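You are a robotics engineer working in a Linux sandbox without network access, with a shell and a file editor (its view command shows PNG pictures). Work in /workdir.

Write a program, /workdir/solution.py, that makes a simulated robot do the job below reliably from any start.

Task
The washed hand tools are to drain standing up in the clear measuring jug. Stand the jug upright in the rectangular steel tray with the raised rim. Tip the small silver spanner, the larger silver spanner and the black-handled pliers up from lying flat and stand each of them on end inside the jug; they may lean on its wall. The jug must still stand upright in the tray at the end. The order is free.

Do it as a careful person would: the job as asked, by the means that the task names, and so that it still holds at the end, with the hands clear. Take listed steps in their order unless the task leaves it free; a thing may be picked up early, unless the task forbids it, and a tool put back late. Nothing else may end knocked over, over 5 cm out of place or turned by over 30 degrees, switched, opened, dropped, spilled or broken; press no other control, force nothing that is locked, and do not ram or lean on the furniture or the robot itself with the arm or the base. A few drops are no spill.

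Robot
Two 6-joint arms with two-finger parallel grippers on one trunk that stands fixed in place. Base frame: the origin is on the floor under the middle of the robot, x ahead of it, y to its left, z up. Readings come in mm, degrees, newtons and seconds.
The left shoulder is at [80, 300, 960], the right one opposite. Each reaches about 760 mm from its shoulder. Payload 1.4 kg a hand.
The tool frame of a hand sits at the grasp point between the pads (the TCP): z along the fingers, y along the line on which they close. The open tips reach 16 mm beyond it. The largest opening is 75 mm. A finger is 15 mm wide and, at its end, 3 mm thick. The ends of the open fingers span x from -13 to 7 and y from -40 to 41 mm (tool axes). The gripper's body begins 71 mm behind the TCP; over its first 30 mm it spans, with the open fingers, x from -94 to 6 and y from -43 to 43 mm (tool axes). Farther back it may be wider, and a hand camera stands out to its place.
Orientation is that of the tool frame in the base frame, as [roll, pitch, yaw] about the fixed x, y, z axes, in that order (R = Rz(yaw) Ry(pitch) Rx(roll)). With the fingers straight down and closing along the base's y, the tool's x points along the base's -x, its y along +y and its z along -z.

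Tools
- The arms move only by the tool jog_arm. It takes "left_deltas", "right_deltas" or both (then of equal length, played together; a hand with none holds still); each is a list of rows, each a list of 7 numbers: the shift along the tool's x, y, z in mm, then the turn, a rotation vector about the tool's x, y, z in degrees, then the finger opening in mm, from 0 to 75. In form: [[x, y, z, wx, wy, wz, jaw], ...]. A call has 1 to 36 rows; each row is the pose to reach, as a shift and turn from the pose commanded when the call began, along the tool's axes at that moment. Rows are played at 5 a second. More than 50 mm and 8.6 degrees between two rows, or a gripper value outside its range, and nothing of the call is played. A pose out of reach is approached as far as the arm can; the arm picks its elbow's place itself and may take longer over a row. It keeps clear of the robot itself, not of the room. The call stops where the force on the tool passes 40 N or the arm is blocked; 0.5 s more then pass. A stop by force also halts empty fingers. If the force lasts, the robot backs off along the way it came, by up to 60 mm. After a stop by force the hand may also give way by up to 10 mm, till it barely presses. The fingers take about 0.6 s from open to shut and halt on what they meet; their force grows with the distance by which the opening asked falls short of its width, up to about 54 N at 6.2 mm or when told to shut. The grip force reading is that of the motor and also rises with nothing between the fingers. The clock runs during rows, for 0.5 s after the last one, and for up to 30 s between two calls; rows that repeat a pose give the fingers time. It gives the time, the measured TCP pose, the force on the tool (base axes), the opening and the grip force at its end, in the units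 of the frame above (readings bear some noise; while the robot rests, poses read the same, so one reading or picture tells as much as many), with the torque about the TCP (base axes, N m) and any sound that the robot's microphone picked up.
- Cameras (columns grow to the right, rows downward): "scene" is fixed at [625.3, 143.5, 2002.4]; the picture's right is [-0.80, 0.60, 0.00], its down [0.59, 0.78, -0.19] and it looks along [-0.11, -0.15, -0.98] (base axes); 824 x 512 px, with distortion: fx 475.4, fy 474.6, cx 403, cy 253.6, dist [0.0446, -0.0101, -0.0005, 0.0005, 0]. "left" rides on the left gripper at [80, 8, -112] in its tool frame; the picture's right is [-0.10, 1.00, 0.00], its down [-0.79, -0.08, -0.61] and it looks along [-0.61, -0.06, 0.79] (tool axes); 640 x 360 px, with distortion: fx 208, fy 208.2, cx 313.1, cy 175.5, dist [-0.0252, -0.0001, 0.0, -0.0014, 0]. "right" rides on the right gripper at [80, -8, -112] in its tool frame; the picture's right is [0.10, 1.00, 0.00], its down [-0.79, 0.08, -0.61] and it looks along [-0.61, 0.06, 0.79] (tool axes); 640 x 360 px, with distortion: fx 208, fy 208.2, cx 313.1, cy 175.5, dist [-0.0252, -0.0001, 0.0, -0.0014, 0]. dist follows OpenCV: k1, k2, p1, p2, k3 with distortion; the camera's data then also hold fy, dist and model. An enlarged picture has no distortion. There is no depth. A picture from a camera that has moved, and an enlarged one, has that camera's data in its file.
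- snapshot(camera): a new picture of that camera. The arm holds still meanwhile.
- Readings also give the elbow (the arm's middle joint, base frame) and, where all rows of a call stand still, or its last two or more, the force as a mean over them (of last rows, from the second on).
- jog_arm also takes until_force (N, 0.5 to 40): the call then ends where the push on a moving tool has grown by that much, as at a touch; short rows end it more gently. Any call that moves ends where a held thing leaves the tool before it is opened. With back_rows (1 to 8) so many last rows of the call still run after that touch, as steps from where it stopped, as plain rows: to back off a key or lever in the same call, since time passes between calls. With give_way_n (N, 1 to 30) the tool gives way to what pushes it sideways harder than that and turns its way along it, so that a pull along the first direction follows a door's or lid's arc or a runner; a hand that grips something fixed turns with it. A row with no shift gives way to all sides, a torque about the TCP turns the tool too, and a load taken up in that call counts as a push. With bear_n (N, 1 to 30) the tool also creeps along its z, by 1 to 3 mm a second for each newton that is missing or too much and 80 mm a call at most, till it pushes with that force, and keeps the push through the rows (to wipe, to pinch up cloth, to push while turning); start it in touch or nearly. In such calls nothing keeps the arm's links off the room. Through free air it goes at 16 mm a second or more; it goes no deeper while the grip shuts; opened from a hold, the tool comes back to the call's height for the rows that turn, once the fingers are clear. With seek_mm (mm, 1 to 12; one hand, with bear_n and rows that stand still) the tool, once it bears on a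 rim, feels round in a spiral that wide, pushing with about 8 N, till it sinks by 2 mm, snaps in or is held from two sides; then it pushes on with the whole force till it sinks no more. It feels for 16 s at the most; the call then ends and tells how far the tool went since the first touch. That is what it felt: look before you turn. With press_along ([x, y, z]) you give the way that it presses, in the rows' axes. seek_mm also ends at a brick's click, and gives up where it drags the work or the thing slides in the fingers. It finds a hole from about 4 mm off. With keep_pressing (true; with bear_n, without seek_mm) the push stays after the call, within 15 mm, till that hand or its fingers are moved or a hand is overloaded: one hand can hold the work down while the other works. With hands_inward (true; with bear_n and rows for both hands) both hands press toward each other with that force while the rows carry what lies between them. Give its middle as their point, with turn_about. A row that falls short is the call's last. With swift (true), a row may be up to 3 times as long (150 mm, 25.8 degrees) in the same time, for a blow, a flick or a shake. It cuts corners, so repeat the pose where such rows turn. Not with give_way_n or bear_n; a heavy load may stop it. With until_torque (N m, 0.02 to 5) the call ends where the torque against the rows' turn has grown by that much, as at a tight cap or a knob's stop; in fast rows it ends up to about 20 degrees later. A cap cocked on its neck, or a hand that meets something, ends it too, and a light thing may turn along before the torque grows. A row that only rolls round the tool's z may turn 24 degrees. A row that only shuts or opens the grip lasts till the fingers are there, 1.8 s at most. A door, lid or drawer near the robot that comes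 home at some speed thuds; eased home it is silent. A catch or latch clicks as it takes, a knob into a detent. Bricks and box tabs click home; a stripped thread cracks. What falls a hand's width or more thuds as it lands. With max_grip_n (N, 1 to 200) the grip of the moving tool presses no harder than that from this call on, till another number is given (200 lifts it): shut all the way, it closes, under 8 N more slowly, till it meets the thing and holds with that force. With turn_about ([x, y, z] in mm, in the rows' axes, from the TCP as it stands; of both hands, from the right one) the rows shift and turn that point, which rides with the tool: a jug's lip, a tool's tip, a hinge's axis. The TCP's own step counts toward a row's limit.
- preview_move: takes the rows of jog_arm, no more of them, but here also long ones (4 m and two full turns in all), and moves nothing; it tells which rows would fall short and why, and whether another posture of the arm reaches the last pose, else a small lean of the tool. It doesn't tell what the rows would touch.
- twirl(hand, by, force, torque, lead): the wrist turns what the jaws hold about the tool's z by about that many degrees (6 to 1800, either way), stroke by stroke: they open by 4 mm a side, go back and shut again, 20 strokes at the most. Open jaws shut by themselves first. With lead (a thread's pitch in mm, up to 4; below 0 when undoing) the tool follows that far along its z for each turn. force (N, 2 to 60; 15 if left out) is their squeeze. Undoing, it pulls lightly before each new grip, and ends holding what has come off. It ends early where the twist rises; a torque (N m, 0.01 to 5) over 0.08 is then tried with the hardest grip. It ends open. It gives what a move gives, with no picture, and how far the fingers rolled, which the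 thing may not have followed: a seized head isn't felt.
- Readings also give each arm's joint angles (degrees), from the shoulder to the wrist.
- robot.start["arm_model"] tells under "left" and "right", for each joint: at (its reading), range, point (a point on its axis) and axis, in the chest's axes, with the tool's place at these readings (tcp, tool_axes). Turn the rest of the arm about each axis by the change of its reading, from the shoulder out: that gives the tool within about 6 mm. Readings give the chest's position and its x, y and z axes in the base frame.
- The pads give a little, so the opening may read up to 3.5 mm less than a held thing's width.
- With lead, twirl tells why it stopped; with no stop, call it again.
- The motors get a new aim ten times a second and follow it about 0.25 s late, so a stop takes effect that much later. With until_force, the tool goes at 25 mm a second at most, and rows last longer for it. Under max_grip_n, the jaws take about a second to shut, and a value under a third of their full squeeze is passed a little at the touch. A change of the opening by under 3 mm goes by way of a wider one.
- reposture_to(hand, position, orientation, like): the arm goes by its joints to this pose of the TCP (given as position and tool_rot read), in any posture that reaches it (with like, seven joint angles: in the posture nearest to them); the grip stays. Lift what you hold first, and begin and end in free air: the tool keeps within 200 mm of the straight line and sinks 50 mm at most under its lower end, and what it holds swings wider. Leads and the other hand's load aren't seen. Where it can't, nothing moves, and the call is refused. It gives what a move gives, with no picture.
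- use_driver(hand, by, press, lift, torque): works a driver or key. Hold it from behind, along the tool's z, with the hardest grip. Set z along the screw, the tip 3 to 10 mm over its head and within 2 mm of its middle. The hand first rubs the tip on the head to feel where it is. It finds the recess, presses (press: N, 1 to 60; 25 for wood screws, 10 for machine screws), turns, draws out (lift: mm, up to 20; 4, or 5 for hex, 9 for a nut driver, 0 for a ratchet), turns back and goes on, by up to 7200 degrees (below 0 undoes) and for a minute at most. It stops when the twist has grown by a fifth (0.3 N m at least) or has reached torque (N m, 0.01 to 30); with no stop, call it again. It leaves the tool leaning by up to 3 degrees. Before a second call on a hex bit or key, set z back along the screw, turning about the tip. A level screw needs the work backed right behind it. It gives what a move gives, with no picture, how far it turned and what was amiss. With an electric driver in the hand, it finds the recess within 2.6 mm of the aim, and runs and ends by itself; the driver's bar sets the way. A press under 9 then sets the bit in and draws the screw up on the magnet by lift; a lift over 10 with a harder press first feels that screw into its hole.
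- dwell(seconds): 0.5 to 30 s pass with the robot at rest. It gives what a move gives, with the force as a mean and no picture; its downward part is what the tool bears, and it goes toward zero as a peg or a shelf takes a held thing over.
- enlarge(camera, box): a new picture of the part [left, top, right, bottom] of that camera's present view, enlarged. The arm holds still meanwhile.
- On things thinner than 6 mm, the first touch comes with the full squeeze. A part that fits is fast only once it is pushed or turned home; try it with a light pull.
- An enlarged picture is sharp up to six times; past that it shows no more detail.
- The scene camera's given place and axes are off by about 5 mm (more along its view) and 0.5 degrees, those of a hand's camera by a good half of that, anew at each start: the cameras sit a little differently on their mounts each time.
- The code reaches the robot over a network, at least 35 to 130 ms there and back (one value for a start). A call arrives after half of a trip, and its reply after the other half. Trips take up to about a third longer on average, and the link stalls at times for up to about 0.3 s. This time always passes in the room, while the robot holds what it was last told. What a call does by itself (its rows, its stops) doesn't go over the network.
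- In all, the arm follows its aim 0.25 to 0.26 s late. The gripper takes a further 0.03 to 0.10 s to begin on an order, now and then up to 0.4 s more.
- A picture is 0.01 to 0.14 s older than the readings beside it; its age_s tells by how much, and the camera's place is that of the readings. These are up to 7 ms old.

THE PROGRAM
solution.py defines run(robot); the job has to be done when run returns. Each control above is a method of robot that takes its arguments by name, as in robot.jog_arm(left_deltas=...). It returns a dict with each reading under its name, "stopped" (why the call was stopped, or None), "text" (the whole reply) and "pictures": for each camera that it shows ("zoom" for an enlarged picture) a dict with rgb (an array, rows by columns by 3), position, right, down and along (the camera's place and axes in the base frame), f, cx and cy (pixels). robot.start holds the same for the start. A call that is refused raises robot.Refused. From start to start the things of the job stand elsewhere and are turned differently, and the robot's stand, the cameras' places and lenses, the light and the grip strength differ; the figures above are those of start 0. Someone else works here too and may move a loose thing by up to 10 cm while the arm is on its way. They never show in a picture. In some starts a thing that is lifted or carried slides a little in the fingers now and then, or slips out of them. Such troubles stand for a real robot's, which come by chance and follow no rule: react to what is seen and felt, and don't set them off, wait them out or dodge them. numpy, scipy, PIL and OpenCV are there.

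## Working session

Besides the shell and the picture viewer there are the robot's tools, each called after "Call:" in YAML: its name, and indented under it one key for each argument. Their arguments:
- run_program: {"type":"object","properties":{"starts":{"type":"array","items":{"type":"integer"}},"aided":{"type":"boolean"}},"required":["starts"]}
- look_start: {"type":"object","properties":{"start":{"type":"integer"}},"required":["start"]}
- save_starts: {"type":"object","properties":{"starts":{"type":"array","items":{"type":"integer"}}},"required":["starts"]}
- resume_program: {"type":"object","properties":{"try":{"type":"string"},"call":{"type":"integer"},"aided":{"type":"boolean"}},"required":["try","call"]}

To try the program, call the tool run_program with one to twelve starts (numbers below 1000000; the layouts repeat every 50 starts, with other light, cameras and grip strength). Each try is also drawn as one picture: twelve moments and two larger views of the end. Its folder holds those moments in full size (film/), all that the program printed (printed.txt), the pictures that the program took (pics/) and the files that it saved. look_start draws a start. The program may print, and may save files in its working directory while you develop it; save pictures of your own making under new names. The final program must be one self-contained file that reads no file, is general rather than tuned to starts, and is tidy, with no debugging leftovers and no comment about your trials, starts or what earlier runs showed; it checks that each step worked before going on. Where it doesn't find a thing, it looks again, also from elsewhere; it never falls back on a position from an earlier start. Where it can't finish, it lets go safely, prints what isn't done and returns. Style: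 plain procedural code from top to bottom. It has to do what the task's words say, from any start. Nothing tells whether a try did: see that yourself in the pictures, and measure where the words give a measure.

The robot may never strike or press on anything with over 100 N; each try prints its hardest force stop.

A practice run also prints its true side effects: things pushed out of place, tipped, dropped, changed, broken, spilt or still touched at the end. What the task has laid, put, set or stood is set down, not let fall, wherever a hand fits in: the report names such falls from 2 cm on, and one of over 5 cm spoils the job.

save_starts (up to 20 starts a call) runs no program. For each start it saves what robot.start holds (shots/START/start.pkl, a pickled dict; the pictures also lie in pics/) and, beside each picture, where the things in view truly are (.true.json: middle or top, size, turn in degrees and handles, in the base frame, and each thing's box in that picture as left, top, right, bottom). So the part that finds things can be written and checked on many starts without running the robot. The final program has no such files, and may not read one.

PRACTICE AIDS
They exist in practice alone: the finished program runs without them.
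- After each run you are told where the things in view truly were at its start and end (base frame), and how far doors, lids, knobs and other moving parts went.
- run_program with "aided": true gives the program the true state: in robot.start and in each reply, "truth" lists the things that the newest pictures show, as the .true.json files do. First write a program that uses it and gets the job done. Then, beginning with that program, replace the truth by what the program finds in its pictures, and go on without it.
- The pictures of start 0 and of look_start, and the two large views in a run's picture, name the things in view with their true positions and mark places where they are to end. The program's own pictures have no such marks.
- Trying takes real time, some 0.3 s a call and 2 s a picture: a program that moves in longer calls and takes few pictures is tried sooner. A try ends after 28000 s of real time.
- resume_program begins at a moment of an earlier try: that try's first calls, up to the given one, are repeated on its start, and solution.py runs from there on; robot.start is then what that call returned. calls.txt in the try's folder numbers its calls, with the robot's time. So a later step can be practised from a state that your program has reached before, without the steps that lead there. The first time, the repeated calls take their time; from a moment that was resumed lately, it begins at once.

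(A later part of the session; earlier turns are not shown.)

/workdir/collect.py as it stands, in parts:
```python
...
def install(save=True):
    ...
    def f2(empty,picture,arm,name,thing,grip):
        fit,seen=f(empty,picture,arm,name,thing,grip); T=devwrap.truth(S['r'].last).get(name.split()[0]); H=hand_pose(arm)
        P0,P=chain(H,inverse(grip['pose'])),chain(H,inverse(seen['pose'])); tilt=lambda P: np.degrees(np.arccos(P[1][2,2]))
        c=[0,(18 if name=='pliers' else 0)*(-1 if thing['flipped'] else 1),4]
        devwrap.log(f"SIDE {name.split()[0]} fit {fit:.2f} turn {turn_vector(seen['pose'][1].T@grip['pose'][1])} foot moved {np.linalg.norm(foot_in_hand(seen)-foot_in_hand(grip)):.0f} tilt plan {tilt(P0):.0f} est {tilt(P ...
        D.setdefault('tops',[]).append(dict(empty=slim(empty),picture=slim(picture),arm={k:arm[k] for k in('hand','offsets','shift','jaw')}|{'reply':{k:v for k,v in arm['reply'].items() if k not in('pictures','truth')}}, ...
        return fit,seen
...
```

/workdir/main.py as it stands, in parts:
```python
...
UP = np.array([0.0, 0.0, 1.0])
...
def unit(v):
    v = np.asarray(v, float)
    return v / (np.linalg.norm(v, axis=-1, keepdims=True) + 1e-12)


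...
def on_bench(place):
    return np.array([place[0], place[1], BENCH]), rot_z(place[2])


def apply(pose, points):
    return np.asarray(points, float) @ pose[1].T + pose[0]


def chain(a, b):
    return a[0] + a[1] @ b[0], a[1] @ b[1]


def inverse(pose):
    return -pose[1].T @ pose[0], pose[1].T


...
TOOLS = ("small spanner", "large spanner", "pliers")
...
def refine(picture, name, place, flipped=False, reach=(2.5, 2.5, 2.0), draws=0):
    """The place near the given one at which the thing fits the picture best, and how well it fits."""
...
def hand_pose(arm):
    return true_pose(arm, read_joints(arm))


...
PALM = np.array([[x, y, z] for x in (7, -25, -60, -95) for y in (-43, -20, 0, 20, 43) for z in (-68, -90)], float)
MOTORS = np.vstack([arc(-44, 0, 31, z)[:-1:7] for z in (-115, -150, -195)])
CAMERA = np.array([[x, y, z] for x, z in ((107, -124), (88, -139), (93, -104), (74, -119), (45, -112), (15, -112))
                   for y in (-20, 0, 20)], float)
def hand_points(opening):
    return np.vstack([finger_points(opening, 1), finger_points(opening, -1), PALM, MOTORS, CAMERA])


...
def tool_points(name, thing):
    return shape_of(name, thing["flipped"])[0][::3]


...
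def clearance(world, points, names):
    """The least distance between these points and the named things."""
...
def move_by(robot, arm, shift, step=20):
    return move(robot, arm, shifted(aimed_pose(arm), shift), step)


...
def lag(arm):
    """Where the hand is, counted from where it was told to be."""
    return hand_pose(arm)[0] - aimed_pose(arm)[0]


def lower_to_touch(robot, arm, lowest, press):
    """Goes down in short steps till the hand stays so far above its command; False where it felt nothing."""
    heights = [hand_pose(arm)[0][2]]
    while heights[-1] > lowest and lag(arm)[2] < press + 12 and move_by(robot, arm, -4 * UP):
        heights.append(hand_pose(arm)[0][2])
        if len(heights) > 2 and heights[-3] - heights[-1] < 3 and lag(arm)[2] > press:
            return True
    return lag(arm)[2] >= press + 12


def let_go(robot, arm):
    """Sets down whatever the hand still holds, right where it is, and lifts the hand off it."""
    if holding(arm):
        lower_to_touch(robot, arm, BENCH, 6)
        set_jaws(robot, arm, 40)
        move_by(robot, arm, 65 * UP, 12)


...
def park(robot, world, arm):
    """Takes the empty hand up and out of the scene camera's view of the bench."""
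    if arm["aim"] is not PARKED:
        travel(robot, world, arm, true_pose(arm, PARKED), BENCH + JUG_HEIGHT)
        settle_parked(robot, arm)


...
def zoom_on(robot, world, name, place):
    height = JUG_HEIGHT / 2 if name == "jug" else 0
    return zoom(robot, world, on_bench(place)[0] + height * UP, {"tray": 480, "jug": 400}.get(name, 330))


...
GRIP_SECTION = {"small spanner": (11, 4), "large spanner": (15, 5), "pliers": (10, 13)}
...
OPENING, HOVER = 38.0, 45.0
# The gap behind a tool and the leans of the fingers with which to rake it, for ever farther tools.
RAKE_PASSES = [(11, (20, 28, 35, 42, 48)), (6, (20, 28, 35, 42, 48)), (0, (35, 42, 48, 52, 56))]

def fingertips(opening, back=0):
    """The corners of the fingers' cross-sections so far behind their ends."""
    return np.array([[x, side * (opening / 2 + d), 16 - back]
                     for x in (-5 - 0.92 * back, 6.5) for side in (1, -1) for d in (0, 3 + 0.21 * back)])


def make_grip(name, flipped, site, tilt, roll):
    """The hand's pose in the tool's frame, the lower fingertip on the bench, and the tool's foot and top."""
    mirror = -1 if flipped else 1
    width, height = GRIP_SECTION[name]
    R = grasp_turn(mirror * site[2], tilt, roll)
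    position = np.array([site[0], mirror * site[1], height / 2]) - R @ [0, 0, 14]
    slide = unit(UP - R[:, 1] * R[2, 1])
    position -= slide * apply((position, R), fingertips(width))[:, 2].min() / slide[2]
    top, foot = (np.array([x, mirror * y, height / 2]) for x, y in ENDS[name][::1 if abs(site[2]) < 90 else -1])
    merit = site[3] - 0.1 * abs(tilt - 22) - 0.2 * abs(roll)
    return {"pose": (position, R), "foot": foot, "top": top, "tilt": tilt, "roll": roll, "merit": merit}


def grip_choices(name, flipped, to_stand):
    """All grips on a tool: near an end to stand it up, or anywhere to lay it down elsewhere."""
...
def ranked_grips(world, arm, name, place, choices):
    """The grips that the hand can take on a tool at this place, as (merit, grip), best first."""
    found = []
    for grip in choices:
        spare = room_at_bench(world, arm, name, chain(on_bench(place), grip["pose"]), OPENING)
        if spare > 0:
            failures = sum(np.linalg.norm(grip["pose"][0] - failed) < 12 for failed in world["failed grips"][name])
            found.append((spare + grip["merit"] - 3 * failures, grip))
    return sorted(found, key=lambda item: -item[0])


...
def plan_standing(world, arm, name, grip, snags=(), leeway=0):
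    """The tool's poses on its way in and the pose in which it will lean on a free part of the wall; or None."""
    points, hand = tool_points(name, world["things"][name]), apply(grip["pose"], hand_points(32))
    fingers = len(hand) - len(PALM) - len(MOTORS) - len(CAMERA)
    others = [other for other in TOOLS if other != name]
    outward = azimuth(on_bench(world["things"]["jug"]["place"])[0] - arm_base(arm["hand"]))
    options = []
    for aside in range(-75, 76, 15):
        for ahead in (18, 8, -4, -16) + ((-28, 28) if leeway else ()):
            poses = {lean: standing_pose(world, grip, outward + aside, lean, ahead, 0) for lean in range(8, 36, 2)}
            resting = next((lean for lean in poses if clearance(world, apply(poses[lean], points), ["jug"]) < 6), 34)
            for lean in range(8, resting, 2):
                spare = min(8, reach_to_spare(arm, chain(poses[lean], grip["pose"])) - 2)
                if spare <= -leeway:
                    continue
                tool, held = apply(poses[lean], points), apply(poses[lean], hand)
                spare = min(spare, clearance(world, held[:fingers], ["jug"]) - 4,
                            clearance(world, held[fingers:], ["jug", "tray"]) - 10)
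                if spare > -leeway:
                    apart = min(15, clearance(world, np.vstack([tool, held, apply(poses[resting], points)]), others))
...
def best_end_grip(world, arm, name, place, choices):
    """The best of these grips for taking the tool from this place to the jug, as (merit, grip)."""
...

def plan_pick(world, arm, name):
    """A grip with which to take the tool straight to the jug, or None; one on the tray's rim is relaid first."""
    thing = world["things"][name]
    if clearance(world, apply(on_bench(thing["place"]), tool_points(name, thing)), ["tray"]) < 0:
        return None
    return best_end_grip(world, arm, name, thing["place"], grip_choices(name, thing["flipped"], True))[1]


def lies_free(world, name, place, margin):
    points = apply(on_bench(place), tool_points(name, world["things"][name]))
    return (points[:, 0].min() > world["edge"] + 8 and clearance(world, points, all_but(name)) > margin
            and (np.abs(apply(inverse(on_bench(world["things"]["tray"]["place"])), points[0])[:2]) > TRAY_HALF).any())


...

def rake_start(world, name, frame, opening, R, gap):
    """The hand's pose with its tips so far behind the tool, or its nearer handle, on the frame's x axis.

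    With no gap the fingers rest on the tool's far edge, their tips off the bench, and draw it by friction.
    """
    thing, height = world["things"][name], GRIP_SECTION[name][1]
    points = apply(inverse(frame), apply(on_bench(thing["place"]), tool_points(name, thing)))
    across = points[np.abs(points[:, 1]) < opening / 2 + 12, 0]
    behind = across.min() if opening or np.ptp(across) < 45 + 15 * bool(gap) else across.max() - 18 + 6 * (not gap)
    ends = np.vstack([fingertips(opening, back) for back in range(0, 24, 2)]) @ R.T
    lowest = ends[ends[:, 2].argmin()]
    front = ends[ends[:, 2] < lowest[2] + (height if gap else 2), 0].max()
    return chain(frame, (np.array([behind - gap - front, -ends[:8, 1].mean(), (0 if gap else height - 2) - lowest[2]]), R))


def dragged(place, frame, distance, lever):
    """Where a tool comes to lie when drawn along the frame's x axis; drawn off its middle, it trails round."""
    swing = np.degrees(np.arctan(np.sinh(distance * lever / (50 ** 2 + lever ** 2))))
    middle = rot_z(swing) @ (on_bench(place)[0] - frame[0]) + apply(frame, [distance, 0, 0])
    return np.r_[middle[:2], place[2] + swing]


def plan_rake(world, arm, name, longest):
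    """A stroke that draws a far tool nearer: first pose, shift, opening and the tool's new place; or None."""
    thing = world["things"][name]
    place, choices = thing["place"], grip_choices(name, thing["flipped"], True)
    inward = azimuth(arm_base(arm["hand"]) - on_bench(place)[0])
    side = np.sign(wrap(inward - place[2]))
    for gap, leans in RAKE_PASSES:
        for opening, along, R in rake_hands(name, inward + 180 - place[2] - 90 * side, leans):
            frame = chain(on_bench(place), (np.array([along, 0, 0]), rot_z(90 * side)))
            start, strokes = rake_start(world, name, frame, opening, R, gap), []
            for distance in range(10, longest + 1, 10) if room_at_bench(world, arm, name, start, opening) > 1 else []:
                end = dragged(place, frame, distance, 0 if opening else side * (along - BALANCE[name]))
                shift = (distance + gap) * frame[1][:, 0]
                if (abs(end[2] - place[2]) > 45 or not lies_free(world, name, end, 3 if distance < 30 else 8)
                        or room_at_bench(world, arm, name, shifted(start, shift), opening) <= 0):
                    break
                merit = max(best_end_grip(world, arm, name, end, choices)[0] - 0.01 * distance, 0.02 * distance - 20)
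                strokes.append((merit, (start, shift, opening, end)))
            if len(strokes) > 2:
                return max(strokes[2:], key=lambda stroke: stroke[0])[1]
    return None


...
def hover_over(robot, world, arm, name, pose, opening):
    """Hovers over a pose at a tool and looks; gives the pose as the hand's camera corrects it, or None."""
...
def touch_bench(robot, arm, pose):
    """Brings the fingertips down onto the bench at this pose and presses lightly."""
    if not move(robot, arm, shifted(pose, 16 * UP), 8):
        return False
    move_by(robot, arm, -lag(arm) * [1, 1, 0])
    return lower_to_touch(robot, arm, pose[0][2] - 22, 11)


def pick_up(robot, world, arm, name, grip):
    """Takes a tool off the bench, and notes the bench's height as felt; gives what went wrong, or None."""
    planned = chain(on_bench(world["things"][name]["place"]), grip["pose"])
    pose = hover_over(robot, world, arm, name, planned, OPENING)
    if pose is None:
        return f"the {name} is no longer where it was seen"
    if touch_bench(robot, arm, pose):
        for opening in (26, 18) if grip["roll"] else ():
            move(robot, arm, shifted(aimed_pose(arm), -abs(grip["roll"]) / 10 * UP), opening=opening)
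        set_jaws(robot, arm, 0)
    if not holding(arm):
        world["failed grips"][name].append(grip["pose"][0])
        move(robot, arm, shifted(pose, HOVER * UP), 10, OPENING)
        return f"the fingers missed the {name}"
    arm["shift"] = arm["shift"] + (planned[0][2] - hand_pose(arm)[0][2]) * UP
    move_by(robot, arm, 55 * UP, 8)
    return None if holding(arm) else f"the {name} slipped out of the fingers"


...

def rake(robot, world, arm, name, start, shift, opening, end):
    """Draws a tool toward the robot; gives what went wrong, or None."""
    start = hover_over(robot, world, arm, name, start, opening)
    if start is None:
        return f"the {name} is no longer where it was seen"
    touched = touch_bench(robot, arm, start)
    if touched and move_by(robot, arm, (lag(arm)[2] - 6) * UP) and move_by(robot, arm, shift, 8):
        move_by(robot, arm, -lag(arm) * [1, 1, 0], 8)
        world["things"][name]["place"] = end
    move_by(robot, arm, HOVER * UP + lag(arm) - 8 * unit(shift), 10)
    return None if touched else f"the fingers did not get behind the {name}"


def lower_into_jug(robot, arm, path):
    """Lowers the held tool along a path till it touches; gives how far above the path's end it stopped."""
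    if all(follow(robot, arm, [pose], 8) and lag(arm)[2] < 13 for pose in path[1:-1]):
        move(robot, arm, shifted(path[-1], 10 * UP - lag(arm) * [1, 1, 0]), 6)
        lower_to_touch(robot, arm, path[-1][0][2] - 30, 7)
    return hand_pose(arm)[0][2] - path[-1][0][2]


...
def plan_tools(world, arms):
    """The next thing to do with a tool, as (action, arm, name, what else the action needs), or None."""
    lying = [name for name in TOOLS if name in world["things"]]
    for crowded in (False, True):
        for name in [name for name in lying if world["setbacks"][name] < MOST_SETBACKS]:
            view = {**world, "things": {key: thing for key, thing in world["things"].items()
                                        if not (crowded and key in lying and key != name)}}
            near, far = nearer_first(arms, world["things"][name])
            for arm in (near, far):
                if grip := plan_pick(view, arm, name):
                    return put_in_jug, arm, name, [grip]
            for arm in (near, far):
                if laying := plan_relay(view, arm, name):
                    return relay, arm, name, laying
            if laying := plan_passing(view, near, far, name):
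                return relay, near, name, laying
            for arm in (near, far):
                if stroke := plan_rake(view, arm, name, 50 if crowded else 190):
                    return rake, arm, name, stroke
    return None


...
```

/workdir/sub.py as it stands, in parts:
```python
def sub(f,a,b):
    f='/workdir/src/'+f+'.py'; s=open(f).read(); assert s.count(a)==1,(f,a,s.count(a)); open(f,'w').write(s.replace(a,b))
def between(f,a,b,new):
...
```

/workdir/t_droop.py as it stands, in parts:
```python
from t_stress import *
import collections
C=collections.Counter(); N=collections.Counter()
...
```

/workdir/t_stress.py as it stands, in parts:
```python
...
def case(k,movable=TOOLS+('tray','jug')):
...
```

```bash
cd /workdir; python - <<'E'
from sub import *
between('p4','def lower_to_touch','def let_go','''def lower_to_touch(robot, arm, lowest, press, highest=np.inf):
    """Goes down in short steps till the hand stays so far above its command; False where it felt nothing.

    Above the highest place for a touch, only a firm stop counts: the joints' friction feels like a light one.
    """
    heights = [hand_pose(arm)[0][2]]
    while heights[-1] > lowest and lag(arm)[2] < press + 12 and move_by(robot, arm, -4 * UP):
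        heights.append(hand_pose(arm)[0][2])
        if len(heights) > 2 and heights[-3] - heights[-1] < 3 and lag(arm)[2] > press and heights[-1] < highest:
            return True
    return lag(arm)[2] >= press + 12


''')
sub('p8','pose[0][2] - 22, 11)','pose[0][2] - 22, 11, pose[0][2] + 7)')
between('p7','# The gap behind a tool','def fingertips','''# Ways to rake ever farther tools: the gap behind the tool, whether the fingers ride on it, and their leans.
RAKE_PASSES = [(11, False, (20, 28, 35, 42, 48)), (6, False, (20, 28, 35, 42, 48)),
               (3, True, (42, 48, 52, 56, 60)), (-1, True, (52, 56, 60)), (-5, True, (56, 60))]


''')
between('p7','def rake_start','def dragged','''def rake_start(world, name, frame, opening, R, gap, riding):
    """The hand's pose with its tips so far behind the tool, or its nearer handle, on the frame's x axis.

    Riding fingers rest on the tool's far edge, their tips off the bench, and draw it by friction.
    """
    thing, height = world["things"][name], GRIP_SECTION[name][1]
    points = apply(inverse(frame), apply(on_bench(thing["place"]), tool_points(name, thing)))
    across = points[np.abs(points[:, 1]) < opening / 2 + 12, 0]
    behind = across.min() + 5 * riding if opening or np.ptp(across) < (45 if riding else 60) else across.max() - 18
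    ends = np.vstack([fingertips(opening, back) for back in range(0, 24, 2)]) @ R.T
    lowest = ends[ends[:, 2].argmin()]
    front = ends[ends[:, 2] < lowest[2] + (2 if riding else height), 0].max()
    return chain(frame, (np.array([behind - gap - front, -ends[:8, 1].mean(), riding * (height - 3) - lowest[2]]), R))


''')
sub('p7','for gap, leans in RAKE_PASSES','for gap, riding, leans in RAKE_PASSES')
sub('p7','opening, R, gap), []','opening, R, gap, riding), []')
sub('p7','''    merit = site[3] - 0.1 * abs(tilt - 22) - 0.2 * abs(roll)
''','''    merit = site[3] - 0.2 * abs(roll) - (0.2 * max(tilt - 8, 0.5 * (8 - tilt)) if name == "pliers" else 0.1 * abs(tilt - 22))
''')
sub('p7','''            failures = sum(np.linalg.norm(grip["pose"][0] - failed) < 12 for failed in world["failed grips"][name])
''','''            failures = sum((np.linalg.norm(grip["pose"][0] - failed["pose"][0]) < 12) + 0.7 * (grip["tilt"] == failed["tilt"])
                           for failed in world["failed grips"][name])
''')
s=open('src/p8.py').read().replace('.append(grip["pose"][0])','.append(grip)'); open('src/p8.py','w').write(s)
between('p7','def plan_pick','def lies_free','''def plan_pick(world, arm, name, least):
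    """A grip of some merit with which to take the tool straight to the jug, or None; one on the tray's rim has none."""
    thing = world["things"][name]
    if clearance(world, apply(on_bench(thing["place"]), tool_points(name, thing)), ["tray"]) < 0:
        return None
    merit, grip = best_end_grip(world, arm, name, thing["place"], grip_choices(name, thing["flipped"], True))
    return grip if merit > least else None


''')
sub('p9','plan_pick(view, arm, name)','plan_pick(view, arm, name, -np.inf if crowded else -4.5)')
sub('p7','for lean in range(8, 36, 2)}','for lean in range(8 - 2 * leeway, 36, 2)}')
sub('p7','for lean in range(8, resting, 2):','for lean in range(min(poses), resting, 2):')
between('p8','def rake(','def lower_into_jug','''def rake(robot, world, arm, name, start, shift, opening, end):
    """Draws a tool toward the robot; gives what went wrong, or None."""
    thing = world["things"][name]
    start = hover_over(robot, world, arm, name, start, opening)
    if start is None:
        return f"the {name} is no longer where it was seen"
    if touch_bench(robot, arm, start) and move_by(robot, arm, (lag(arm)[2] - 8) * UP) and move_by(robot, arm, shift, 8):
        move_by(robot, arm, -lag(arm) * [1, 1, 0], 8)
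    move_by(robot, arm, HOVER * UP + lag(arm) - 8 * unit(shift), 10)
    park(robot, world, arm)
    if refine(zoom_on(robot, world, name, thing["place"]), name, thing["place"], thing["flipped"])[0] > 0.8 * thing["fit"]:
        return f"the {name} did not follow the fingers"
    thing["place"] = end
    return None


''')
E
sh build.sh; cat > t_rk3.py <<'E'
from t_stress import *
import main
for off,sh,pl in (([-0.2,0.5,-0.3,-3.9,-1.8,0.8],[-24.7,6.1,7.5],[740.4,162.7,84.2]),([0]*6,[0,0,0],[739,158.6,83.7]),([0,0,0,3,0,0],[10,0,0],[739,158.6,83.7])):
    w,A,n=case(3); a=A['left']; a['offsets']=np.array(off,float); a['shift']=np.array(sh,float); w['things']['pliers']['place']=np.array(pl)
    for t in TOOLS[:2]: del w['things'][t]
    P=list(RAKE_PASSES)
    for p in P:
        main.RAKE_PASSES=[p]; r=plan_rake(w,a,'pliers',190)
        print(p[:2],r and (r[0][0].round(),apply(r[0],[0,0,16]).round(),round(np.degrees(np.arccos(-r[0][1][2,2]))),r[1].round(),r[3].round(),apply(r[0],hand_points(0))[-len(PALM)-len(MOTORS)-len(CAMERA):,2].min().round()))
    main.RAKE_PASSES=P
E
python t_rk3.py; grep CAL runs/028_start103/log.txt; python t_droop.py | tail -1
```

```text
(11, False) None
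(6, False) None
(3, True) (array([721., 153., 924.]), array([733., 147., 915.]), 57, array([-192.,   20.,    0.]), array([551., 182.,  84.]), np.float64(919.0))
(-1, True) (array([717., 149., 922.]), array([729., 147., 912.]), 52, array([-188.,   19.,    0.]), array([551., 182.,  84.]), np.float64(930.0))
(-5, True) (array([712., 150., 921.]), array([725., 147., 912.]), 56, array([-184.,   19.,    0.]), array([551., 182.,  84.]), np.float64(924.0))
(11, False) (array([731., 118., 914.]), array([743., 112., 905.]), 57, array([-90.,  10.,   0.]), array([685., 155.,  47.]), np.float64(909.0))
(6, False) (array([726., 117., 913.]), array([738., 114., 902.]), 48, array([-85.,   9.,   0.]), array([685., 155.,  47.]), np.float64(926.0))
(3, True) (array([719., 149., 925.]), array([730., 143., 915.]), 51, array([-172.,   19.,    0.]), array([570., 177.,  84.]), np.float64(931.0))
(-1, True) (array([715., 146., 922.]), array([728., 143., 912.]), 52, array([-168.,   19.,    0.]), array([570., 177.,  84.]), np.float64(930.0))
(-5, True) (array([711., 146., 921.]), array([724., 143., 912.]), 56, array([-164.,   18.,    0.]), array([570., 177.,  84.]), np.float64(924.0))
(11, False) (array([731., 116., 913.]), array([743., 114., 902.]), 48, array([-90.,  10.,   0.]), array([685., 155.,  47.]), np.float64(926.0))
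(6, False) (array([727., 119., 915.]), array([737., 113., 905.]), 51, array([-85.,   9.,   0.]), array([685., 155.,  47.]), np.float64(921.0))
(3, True) (array([719., 149., 925.]), array([730., 143., 915.]), 51, array([-162.,   18.,    0.]), array([580., 176.,  84.]), np.float64(931.0))
(-1, True) (array([715., 146., 922.]), array([728., 143., 912.]), 52, array([-158.,   17.,    0.]), array([580., 176.,  84.]), np.float64(930.0))
(-5, True) (array([711., 146., 921.]), array([724., 143., 912.]), 56, array([-154.,   17.,    0.]), array([580., 176.,  84.]), np.float64(924.0))
CAL right [0.9 0.2 0.2 1.4 2.1 0.1] [ 3.4 -2.9 -0.1] (0.47,0.65)
CAL left [-1.1 -0.2 -0.7 -3.  -1.7  0.2] [-22.3 -14.2   1.4] (0.44,0.47)
[((-10, 0), 51), ((-10, 4), 9), ((10, 0), 48), ((10, 4), 12), ((20, 0), 33), ((20, 4), 22), ((20, 8), 5), ((35, 0), 11), ((35, 4), 19), ((35, 8), 19), ((35, None), 11)]
```

Call:
run_program:
  starts: [103,153,119,110,66,68,61,63]
  aided: true

```text
start 103: the program ran to its end; ended at 731 s after 483 calls; force stops 0; side effects: none; picture: runs/029_start103/film.png
truly, at the start (base frame, mm): measuring jug middle [546.0, -357.0, 972.0], turned -99.0 degrees; drying tray top [636.0, -96.0, 901.0], turned -74.0 degrees; spanner middle [512.0, 139.0, 903.0], turned -125.0 degrees; oil jug top [548.0, -343.0, 904.0], turned -99.0 degrees; spanner middle [594.0, 333.0, 904.0], turned -82.0 degrees; circlip pliers middle [724.0, 162.0, 905.0], turned 84.0 degrees; steel tongs middle [616.0, -736.0, 908.0], turned -90.0 degrees; pliers handle middle [752.0, 140.0, 906.0], turned to -0.0 degrees (shut 0.0, open 14.0); spanners drawer middle [660.0, -400.0, 740.0], slid to 0.0 (shut 0.0, open 400.0); inspection cover middle [600.0, 660.0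, 904.0], turned -90.0 degrees
truly, at the end (base frame, mm): measuring jug middle [615.0, -78.0, 976.0], turned -98.0 degrees; drying tray top [636.0, -96.0, 901.0], turned -74.0 degrees; spanner middle [647.0, -56.0, 976.0], turned -4.0 degrees; spanner middle [637.0, -79.0, 989.0], turned 156.0 degrees; circlip pliers middle [626.0, -52.0, 987.0], turned 143.0 degrees
truly, parts that move: pliers handle turns from 0 (shut) to 14 (open) degrees: -0 at the start, -0 to 1.2 on the way, 0 at the end; spanners drawer slides from 0 (shut) to 400 (open) mm: 0 at the start, 0 to 0 on the way, 0 at the end; bolted input shaft turns from 0 (shut) to 360 (open) degrees: 0 at the start, 0 to 0 on the way, 0 at the end; bearings drawer slides from 0 (shut) to 400 (open) mm: 0 at the start, 0 to 0 on the way, 0 at the end; inner mounting bolt turns from 0 (shut) to 14283 (open) degrees: 0 at the start, 0 to 0 on the way, 0 at the end
Looking again: the pliers slipped out of the fingers.
The jug stands in the tray with all three tools in it.

start 153: the program ran to its end; ended at 675 s after 471 calls; force stops 0; side effects: none; picture: runs/029_start153/film.png
truly, at the start (base frame, mm): measuring jug middle [546.0, -357.0, 972.0], turned -99.0 degrees; drying tray top [636.0, -96.0, 901.0], turned -74.0 degrees; spanner middle [512.0, 139.0, 903.0], turned -125.0 degrees; oil jug top [548.0, -343.0, 904.0], turned -99.0 degrees; spanner middle [594.0, 333.0, 904.0], turned -82.0 degrees; circlip pliers middle [724.0, 162.0, 905.0], turned 84.0 degrees; steel tongs middle [616.0, -736.0, 908.0], turned -90.0 degrees; pliers handle middle [752.0, 140.0, 906.0], turned to -0.0 degrees (shut 0.0, open 14.0); spanners drawer middle [660.0, -400.0,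 740.0], slid to 0.0 (shut 0.0, open 400.0); inspection cover middle [600.0, 660.0, 904.0], turned -90.0 degrees
truly, at the end (base frame, mm): measuring jug middle [607.0, -68.0, 976.0], turned -103.0 degrees; spanner middle [627.0, -74.0, 974.0], turned -59.0 degrees; spanner middle [624.0, -76.0, 989.0], turned 132.0 degrees; circlip pliers middle [604.0, -65.0, 987.0], turned 141.0 degrees
truly, parts that move: pliers handle turns from 0 (shut) to 14 (open) degrees: -0 at the start, -0 to 5.5 on the way, -0 at the end; spanners drawer slides from 0 (shut) to 400 (open) mm: 0 at the start, 0 to 0 on the way, 0 at the end; bolted input shaft turns from 0 (shut) to 360 (open) degrees: 0 at the start, 0 to 0 on the way, 0 at the end; bearings drawer slides from 0 (shut) to 400 (open) mm: 0 at the start, 0 to 0 on the way, 0 at the end; inner mounting bolt turns from 0 (shut) to 14283 (open) degrees: 0 at the start, 0 to 0 on the way, 0 at the end
Looking again: the large spanner slipped out of the fingers.
Looking again: the large spanner slipped out of the fingers.
The jug stands in the tray with all three tools in it.

start 119: the program ran to its end; ended at 551 s after 358 calls; force stops 0; side effects: none; picture: runs/029_start119/film.png
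truly, at the start (base frame, mm): measuring jug middle [591.0, -380.0, 972.0], turned -30.0 degrees; drying tray top [587.0, -60.0, 901.0], turned -31.0 degrees; spanner middle [498.0, 332.0, 903.0], turned 79.0 degrees; oil jug top [578.0, -373.0, 904.0], turned -30.0 degrees; spanner middle [597.0, 254.0, 904.0], turned 54.0 degrees; circlip pliers middle [726.0, 241.0, 905.0], turned 78.0 degrees; pliers handle middle [752.0, 217.0, 906.0], turned to -0.0 degrees (shut 0.0, open 14.0); drying tray middle [587.0, -60.0, 909.0], turned -31.0 degrees; spanners drawer middle [660.0, -400.0, 740.0], slid to 0.0 (shut 0.0, open 400.0); inspection cover middle [600.0, 660.0, 904.0], turned -90.0 degrees
truly, at the end (base frame, mm): measuring jug middle [585.0, -78.0, 976.0], turned -30.0 degrees; drying tray top [587.0, -60.0, 901.0], turned -31.0 degrees; spanner middle [595.0, -97.0, 977.0], turned 122.0 degrees; spanner middle [594.0, -87.0, 989.0], turned 153.0 degrees; circlip pliers middle [570.0, -90.0, 991.0], turned 179.0 degrees
truly, parts that move: pliers handle turns from 0 (shut) to 14 (open) degrees: -0 at the start, -0 to 4.5 on the way, 0.2 at the end; spanners drawer slides from 0 (shut) to 400 (open) mm: 0 at the start, 0 to 0 on the way, 0 at the end; bolted input shaft turns from 0 (shut) to 360 (open) degrees: 0 at the start, 0 to 0 on the way, 0 at the end
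The jug stands in the tray with all three tools in it.

start 110: the program ran to its end; ended at 515 s after 336 calls; force stops 0; side effects: none; picture: runs/029_start110/film.png
truly, at the start (base frame, mm): measuring jug middle [544.0, -266.0, 972.0], turned 68.0 degrees; drying tray top [625.0, 28.0, 901.0], turned -153.0 degrees; spanner middle [535.0, 327.0, 903.0], turned -68.0 degrees; oil jug top [539.0, -280.0, 904.0], turned 68.0 degrees; spanner middle [650.0, 377.0, 904.0], turned -90.0 degrees; circlip pliers middle [721.0, 395.0, 905.0], turned 100.0 degrees; drying tray middle [625.0, 28.0, 909.0], turned -153.0 degrees; pliers handle middle [754.0, 382.0, 906.0], turned to -0.0 degrees (shut 0.0, open 14.0); spanners drawer middle [660.0, -300.0, 740.0], slid to 0.0 (shut 0.0, open 400.0); bearings drawer middle [660.0, -300.0, 624.0], slid to 0.0 (shut 0.0, open 400.0); steel tongs middle [616.0, -636.0, 908.0], turned -90.0 degrees
truly, at the end (base frame, mm): measuring jug middle [626.0, 23.0, 976.0], turned 29.0 degrees; drying tray top [625.0, 28.0, 901.0], turned -153.0 degrees; spanner middle [640.0, -10.0, 977.0], turned 118.0 degrees; oil jug top [613.0, 16.0, 908.0], turned 29.0 degrees; spanner middle [646.0, -1.0, 993.0], turned -27.0 degrees; circlip pliers middle [610.0, 4.0, 987.0], turned 158.0 degrees
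truly, parts that move: pliers handle turns from 0 (shut) to 14 (open) degrees: -0 at the start, -0 to 4.3 on the way, -0 at the end; spanners drawer slides from 0 (shut) to 400 (open) mm: 0 at the start, 0 to 0 on the way, 0 at the end; bearings drawer slides from 0 (shut) to 400 (open) mm: 0 at the start, 0 to 0 on the way, 0 at the end; bolted input shaft turns from 0 (shut) to 360 (open) degrees: 0 at the start, 0 to 0 on the way, 0 at the end; bolt shank slides from 0 (shut) to 63 (open) mm: 0 at the start, 0 to 0 on the way, 0 at the end; inner mounting bolt turns from 0 (shut) to 14283 (open) degrees: 0 at the start, 0 to 0 on the way, 0 at the end
The jug stands in the tray with all three tools in it.

start 66: the program ran to its end; ended at 504 s after 339 calls; force stops 0; side effects: none; picture: runs/029_start66/film.png
truly, at the start (base frame, mm): measuring jug middle [559.0, -272.0, 972.0], turned 176.0 degrees; drying tray top [480.0, 45.0, 901.0], turned -153.0 degrees; spanner middle [384.0, 437.0, 903.0], turned 84.0 degrees; oil jug top [574.0, -273.0, 904.0], turned 176.0 degrees; spanner middle [470.0, 373.0, 904.0], turned -84.0 degrees; circlip pliers middle [561.0, 455.0, 905.0], turned -95.0 degrees; steel tongs middle [466.0, -636.0, 908.0], turned -90.0 degrees; pliers handle middle [533.0, 476.0, 906.0], turned to -0.0 degrees (shut 0.0, open 14.0); drying tray middle [480.0, 45.0, 909.0], turned -153.0 degrees; neutral switch middle [689.0, 154.0, 910.0], turned -135.0 degrees; spanners drawer middle [510.0, -300.0, 740.0], slid to 0.0 (shut 0.0, open 400.0); pump drive gear middle [711.0, 204.0, 907.0], turned -96.0 degrees; pump ring gear middle [716.0, 204.0, 907.0], turned -95.0 degrees; breather middle [692.0, 133.0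, 907.0], turned 37.0 degrees
truly, at the end (base frame, mm): measuring jug middle [484.0, 46.0, 976.0], turned -106.0 degrees; drying tray top [480.0, 45.0, 901.0], turned -153.0 degrees; spanner middle [521.0, 67.0, 976.0], turned 173.0 degrees; oil jug top [488.0, 60.0, 908.0], turned -106.0 degrees; spanner middle [485.0, 25.0, 992.0], turned -90.0 degrees; circlip pliers middle [510.0, 45.0, 995.0], turned -178.0 degrees; steel tongs middle [466.0, -636.0, 908.0], turned -90.0 degrees; inspection cover middle [450.0, 760.0, 904.0], turned -90.0 degrees
truly, parts that move: pliers handle turns from 0 (shut) to 14 (open) degrees: -0 at the start, -0 to 1.6 on the way, -0 at the end; spanners drawer slides from 0 (shut) to 400 (open) mm: 0 at the start, 0 to 0 on the way, 0 at the end; bolted input shaft turns from 0 (shut) to 360 (open) degrees: 0 at the start, 0 to 0 on the way, 0 at the end; bolt shank slides from 0 (shut) to 63 (open) mm: 0 at the start, 0 to 0 on the way, 0 at the end; inner mounting bolt turns from 0 (shut) to 14283 (open) degrees: 0 at the start, 0 to 0 on the way, 0 at the end; bolted shift lever turns from -32 (shut) to 32 (open) degrees: -0 at the start, -0 to -0 on the way, -0 at the end; heater dial turns from 0 (shut) to 90 (open) degrees: 0 at the start, 0 to 0 on the way, 0 at the end; gauge lifter slides from 0 (shut) to 20 (open) mm: -0 at the start, -0 to -0 on the way, -0 at the end
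Looking again: the jug slipped out of the fingers.
Looking again: the large spanner slipped out of the fingers.
The jug stands in the tray with all three tools in it.

start 68: the program ran to its end; ended at 523 s after 345 calls; force stops 0; side effects: none; picture: runs/029_start68/film.png
truly, at the start (base frame, mm): measuring jug middle [526.0, -238.0, 972.0], turned 58.0 degrees; drying tray top [494.0, 28.0, 901.0], turned 160.0 degrees; spanner middle [406.0, 431.0, 903.0], turned -69.0 degrees; oil jug top [518.0, -250.0, 904.0], turned 58.0 degrees; spanner middle [537.0, 328.0, 904.0], turned -87.0 degrees; circlip pliers middle [620.0, 380.0, 905.0], turned 97.0 degrees; spanners drawer middle [560.0, -300.0, 740.0], slid to 0.0 (shut 0.0, open 400.0); drying tray middle [494.0, 28.0, 909.0], turned 160.0 degrees; pliers handle middle [652.0, 365.0, 906.0], turned to -0.0 degrees (shut 0.0, open 14.0); bearings drawer middle [560.0, -300.0, 624.0], slid to 0.0 (shut 0.0, open 400.0); steel tongs middle [516.0, -636.0, 908.0], turned -90.0 degrees
truly, at the end (base frame, mm): measuring jug middle [512.0, 34.0, 976.0], turned 37.0 degrees; drying tray top [494.0, 28.0, 901.0], turned 160.0 degrees; spanner middle [535.0, 30.0, 977.0], turned 0.0 degrees; oil jug top [500.0, 25.0, 908.0], turned 37.0 degrees; spanner middle [493.0, -10.0, 992.0], turned -112.0 degrees; circlip pliers middle [486.0, 24.0, 983.0], turned 68.0 degrees; steel tongs middle [516.0, -636.0, 908.0], turned -90.0 degrees; inspection cover middle [500.0, 760.0, 904.0], turned -90.0 degrees
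truly, parts that move: spanners drawer slides from 0 (shut) to 400 (open) mm: 0 at the start, 0 to 0 on the way, 0 at the end; pliers handle turns from 0 (shut) to 14 (open) degrees: -0 at the start, -0 to 1.2 on the way, -0 at the end; bearings drawer slides from 0 (shut) to 400 (open) mm: 0 at the start, 0 to 0 on the way, 0 at the end; bolted input shaft turns from 0 (shut) to 360 (open) degrees: 0 at the start, 0 to 0 on the way, 0 at the end; bolt shank slides from 0 (shut) to 63 (open) mm: 0 at the start, 0 to 0 on the way, 0 at the end; hosed input shaft turns from 0 (shut) to 360 (open) degrees: -0 at the start, -0 to -0 on the way, -0 at the end
Looking again: the fingers missed the large spanner.
The jug stands in the tray with all three tools in it.

start 61: the program ran to its end; ended at 472 s after 325 calls; force stops 0; side effects: none; picture: runs/029_start61/film.png
truly, at the start (base frame, mm): measuring jug middle [465.0, -368.0, 972.0], turned -48.0 degrees; drying tray top [478.0, 0.0, 901.0], turned 69.0 degrees; spanner middle [483.0, 345.0, 903.0], turned 87.0 degrees; oil jug top [455.0, -357.0, 904.0], turned -48.0 degrees; spanner middle [536.0, 284.0, 904.0], turned 92.0 degrees; circlip pliers middle [624.0, 274.0, 905.0], turned -70.0 degrees; pliers handle middle [589.0, 281.0, 906.0], turned to -0.0 degrees (shut 0.0, open 14.0); spanners drawer middle [560.0, -400.0, 740.0], slid to 0.0 (shut 0.0, open 400.0); drying tray middle [478.0, 0.0, 909.0], turned 69.0 degrees; steel tongs middle [516.0, -736.0, 908.0], turned -90.0 degrees; bearings drawer middle [560.0, -400.0, 624.0], slid to 0.0 (shut 0.0, open 400.0); inspection cover middle [500.0, 660.0, 904.0], turned -90.0 degrees
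truly, at the end (base frame, mm): measuring jug middle [472.0, -20.0, 976.0], turned -100.0 degrees; drying tray top [478.0, 0.0, 901.0], turned 69.0 degrees; spanner middle [508.0, -9.0, 976.0], turned 177.0 degrees; spanner middle [476.0, -17.0, 984.0], turned -51.0 degrees; circlip pliers middle [466.0, -15.0, 987.0], turned 128.0 degrees
truly, parts that move: pliers handle turns from 0 (shut) to 14 (open) degrees: -0 at the start, -0 to 0.3 on the way, -0 at the end; spanners drawer slides from 0 (shut) to 400 (open) mm: 0 at the start, 0 to 0 on the way, 0 at the end; bearings drawer slides from 0 (shut) to 400 (open) mm: 0 at the start, 0 to 0 on the way, 0 at the end; bolted input shaft turns from 0 (shut) to 360 (open) degrees: 0 at the start, 0 to 0 on the way, 0 at the end; inner mounting bolt turns from 0 (shut) to 14283 (open) degrees: 0 at the start, 0 to 0 on the way, 0 at the end; bolt shank slides from 0 (shut) to 63 (open) mm: 0 at the start, 0 to 0 on the way, 0 at the end
The jug stands in the tray with all three tools in it.

start 63: the program ran to its end; ended at 451 s after 286 calls; force stops 0; side effects: none; picture: runs/029_start63/film.png
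truly, at the start (base frame, mm): measuring jug middle [572.0, -261.0, 972.0], turned 80.0 degrees; drying tray top [508.0, 61.0, 901.0], turned -44.0 degrees; spanner middle [430.0, 292.0, 903.0], turned -171.0 degrees; oil jug top [569.0, -275.0, 904.0], turned 80.0 degrees; spanner middle [448.0, 423.0, 904.0], turned 118.0 degrees; circlip pliers middle [634.0, 324.0, 905.0], turned 59.0 degrees; spanners drawer middle [560.0, -300.0, 740.0], slid to 0.0 (shut 0.0, open 400.0); drying tray middle [508.0, 61.0, 909.0], turned -44.0 degrees; pliers handle middle [650.0, 293.0, 906.0], turned to -0.0 degrees (shut 0.0, open 14.0); bearings drawer middle [560.0, -300.0, 624.0], slid to 0.0 (shut 0.0, open 400.0); steel tongs middle [516.0, -636.0, 908.0], turned -90.0 degrees
truly, at the end (base frame, mm): measuring jug middle [511.0, 75.0, 976.0], turned 76.0 degrees; spanner middle [538.0, 69.0, 976.0], turned 18.0 degrees; oil jug top [508.0, 60.0, 908.0], turned 76.0 degrees; spanner middle [506.0, 19.0, 990.0], turned 67.0 degrees; circlip pliers middle [516.0, 50.0, 987.0], turned -153.0 degrees; steel tongs middle [516.0, -636.0, 908.0], turned -90.0 degrees; inspection cover middle [500.0, 760.0, 904.0], turned -90.0 degrees
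truly, parts that move: spanners drawer slides from 0 (shut) to 400 (open) mm: 0 at the start, 0 to 0 on the way, 0 at the end; pliers handle turns from 0 (shut) to 14 (open) degrees: -0 at the start, -0 to -0 on the way, 0 at the end; bearings drawer slides from 0 (shut) to 400 (open) mm: 0 at the start, 0 to 0 on the way, 0 at the end; bolted input shaft turns from 0 (shut) to 360 (open) degrees: 0 at the start, 0 to 0 on the way, 0 at the end; bolt shank slides from 0 (shut) to 42 (open) mm: 0 at the start, 0 to 0 on the way, 0 at the end; outer mounting bolt turns from 0 (shut) to 9474 (open) degrees: 0 at the start, 0 to 0 on the way, 0 at the end; inner mounting bolt turns from 0 (shut) to 14283 (open) degrees: 0 at the start, 0 to 0 on the way, 0 at the end; bolt shank slides from 0 (shut) to 63 (open) mm: 0 at the start, 0 to 0 on the way, 0 at the end
The jug stands in the tray with all three tools in it.
```

```bash
cd /workdir; rm -rf src_v4; cp -r src src_v4; python t_tilts.py 029; grep -h "SIDE" runs/029*/log.txt | awk '{print $2,$4,$(NF-12),$(NF-11),$(NF-10),$(NF-9),$(NF-8),$(NF-7),$(NF-6),$(NF-5),$(NF-4),$(NF-3)}' | head -0; grep -h SIDE runs/029*/log.txt | sed -E 's/turn \[.*\] foot moved/foot/; s/\[.*//; s/SIDE //; s/tilt plan//' | paste - - - ; for r in 029_start103 029_start153 029_start66 029_start68; do python hi.py $r | grep -B2 -A3 "slipped\|missed" | grep -v WATCH | cut -c1-130; done
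```

```text
029_103 r:s a30b0 x48 s1.41 z1028 j0,0 [74 - -] | l:l a12b0 x-57 s1.03 z1054 j1,-1 [74 65 -] | l:p a0b-10 x-62 s3.89 z1059 j0,1 [72 66 58]
029_110 l:s a24b0 x-50 s5.00 z1035 j0,0 [77 - -] | l:l a18b0 x53 s1.62 z1050 j0,0 [80 74 -] | l:p a8b-10 x-63 s5.23 z1067 j0,0 [78 74 58]
029_119 l:s a18b0 x-65 s1.11 z1046 j0,0 [79 - -] | l:l a18b0 x-59 s0.53 z1055 j0,0 [76 72 -] | l:p a8b-10 x-63 s2.38 z1063 j-1,0 [76 68 61]
029_153 l:s a12b0 x62 s4.03 z1046 j0,-1 [67 - -] | l:l a12b0 x-57 s6.82 z1060 j0,0 [67 68 -] | l:p a8b-10 x-63 s7.57 z1068 j-1,2 [67 69 58]
029_61 l:s a30b0 x-52 s1.57 z1033 j0,0 [75 - -] | l:l a24b0 x54 s-2.0 z1042 j0,0 [75 58 -] | l:p a8b10 x-64 s-4.3 z1044 j7,-5 [74 58 58]
029_63 l:s a30b0 x48 s-0.2 z1025 j0,0 [71 - -] | l:l a12b0 x-57 s-0.8 z1052 j0,-1 [72 78 -] | l:p a16b-10 x-65 s2.42 z1060 j0,1 [72 77 58]
029_66 l:s a30b0 x-52 s0.98 z1032 j0,0 [75 - -] | l:l a18b0 x53 s-3.4 z1045 j0,0 [76 73 -] | l:p a8b10 x-64 s4.53 z1062 j1,0 [75 73 71]
029_68 l:s a30b0 x48 s-4.3 z1022 j0,0 [74 - -] | l:l a18b0 x53 s-4.4 z1044 j0,-1 [74 74 -] | l:p a8b0 x-63 s1.08 z1062 j0,0 [75 73 59]
small fit 0.26 foot 0  99 est 100 true 99 	large fit 0.30 foot 4  102 est 104 true 103 	pliers fit 0.48 foot 4  93 est 94 true 87 
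small fit 0.49 foot 1  100 est 100 true 101 	large fit 0.36 foot 5  96 est 98 true 97 	pliers fit 0.50 foot 3  91 est 92 true 91 
small fit 0.33 foot 5  100 est 102 true 101 	large fit 0.35 foot 5  99 est 101 true 101 	pliers fit 0.49 foot 6  93 est 95 true 94 
small fit 0.31 foot 5  98 est 100 true 99 	large fit 0.32 foot 5  99 est 97 true 99 	pliers fit 0.41 foot 13  95 est 102 true 96 
small fit 0.43 foot 3  104 est 105 true 105 	large fit 0.35 foot 5  91 est 93 true 92 	pliers fit 0.45 foot 7  76 est 74 true 77 
pliers fit 0.47 foot 37  84 est 70 true 72 	pliers fit 0.27 foot 24  79 est 71 true 66 	small fit 0.46 foot 1  101 est 101 true 102 
large fit 0.42 foot 0  91 est 91 true 91 	pliers fit 0.45 foot 7  90 est 92 true 92 	small fit 0.37 foot 0  101 est 101 true 101 
large fit 0.37 foot 1  106 est 105 true 106 	pliers fit 0.50 foot 5  77 est 76 true 78 	small fit 0.24 foot 8  104 est 100 true 103 
large fit 0.33 foot 1  106 est 106 true 106 	pliers fit 0.29 foot 2  93 est 94 true 93 	
356 hover(pliers {place:[545.2 190.8 85.4] ([500. 130.4 917.7],.)) -> (0.61,([497.5 128.4 917.7],.)) 
370 stopped in row 14 (left hand): the held thing left the tool; the commanded pose is now the
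370 stand_in_jug -> the pliers slipped out of the fingers 
384 put_in_jug -> the pliers slipped out of the fingers 
388 plan_relay(pliers) -> (grip(a10 b10 [-38.4 -30.1 17.8]),[539. 185. 75.]) 
390 hover(pliers {place:[498.5 132. 74.3],F ([517. 86.9 917.8],.)) -> (0.54,([520.4 77.3 917.8],.)) 
416 lay_down -> None 
198 hover(large {place:[506.4 325.7 279.2] ([513.5 282.1 916.7],.)) -> (0.81,([514.5 281.9 916.7],.)) 
210 stopped in row 11 (left hand): the held thing left the tool; the commanded pose is now the
210 lay_down -> the large slipped out of the fingers 
222 plan_pick(large -4.50) -> grip(a12 b0 [-57.9 0. 16.7]) 
229 hover(large {place:[553.5 338.5 311.8] ([515. 381.7 916.7],.)) -> (0.67,([515.2 380.9 916.7],.)) 
242 stopped in row 3 (left hand): the held thing left the tool; the commanded pose is now the 
242 stand_in_jug -> the large slipped out of the fingers 
251 put_in_jug -> the large slipped out of the fingers 
256 plan_relay(large) -> (grip(a-30 b0 [-7. -0. 17.1]),[537. 350. 300.]) 
258 hover(large {place:[548.8 341.9 313.7] ([543.9 347. 917.1],.)) -> (0.74,([543.9 347. 917.1],.)) 
283 lay_down -> None 
48 CAL [0.3 -0.1 -0.7 -2.8 -0.7 -0.4] [-5.2 -6.5 -4.9] (0.41,0.67)
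50 still_there(right jug) -> True 
55 move_jug -> the jug slipped out of the fingers 
64 still_there(right jug) -> True 
70 still_there(right tray) -> True 
77 move_jug -> None 
--
158 hover(large {place:[473.6 364.5 275.2] ([478.5 311.4 916.8],.)) -> (0.77,([486. 309.7 916.8],.)) 
170 stopped in row 11 (left hand): the held thing left the tool; the commanded pose is now the
170 pick_up -> the large slipped out of the fingers 
170 put_in_jug -> the large slipped out of the fingers 
180 plan_pick(large -4.50) -> grip(a18 b0 [53.3 -0. 16.8]) 
188 hover(large {place:[479. 361.5 275.8] ([484.4 308.4 916.8],.)) -> (0.78,([492.3 307.4 916.8],.)) 
141 plan_relay(large) -> (grip(a20 b0 [44.2 0. 16.7]),[533. 295. 285.]) 
143 hover(large {place:[534.2 317.5 272.4] ([536. 273.3 916.7],.)) -> (0.75,([537.4 272.5 916.7],.)) 
155 pick_up -> the fingers missed the large 
167 plan_relay(large) -> (grip(a20 b0 [-23.2 -0. 16.7]),[558. 405. 255.]) 
170 hover(large {place:[548.4 383.6 271.8] ([547.7 406.8 916.7],.)) -> (0.77,([550. 405.5 916.7],.)) 
195 lay_down -> None 
```

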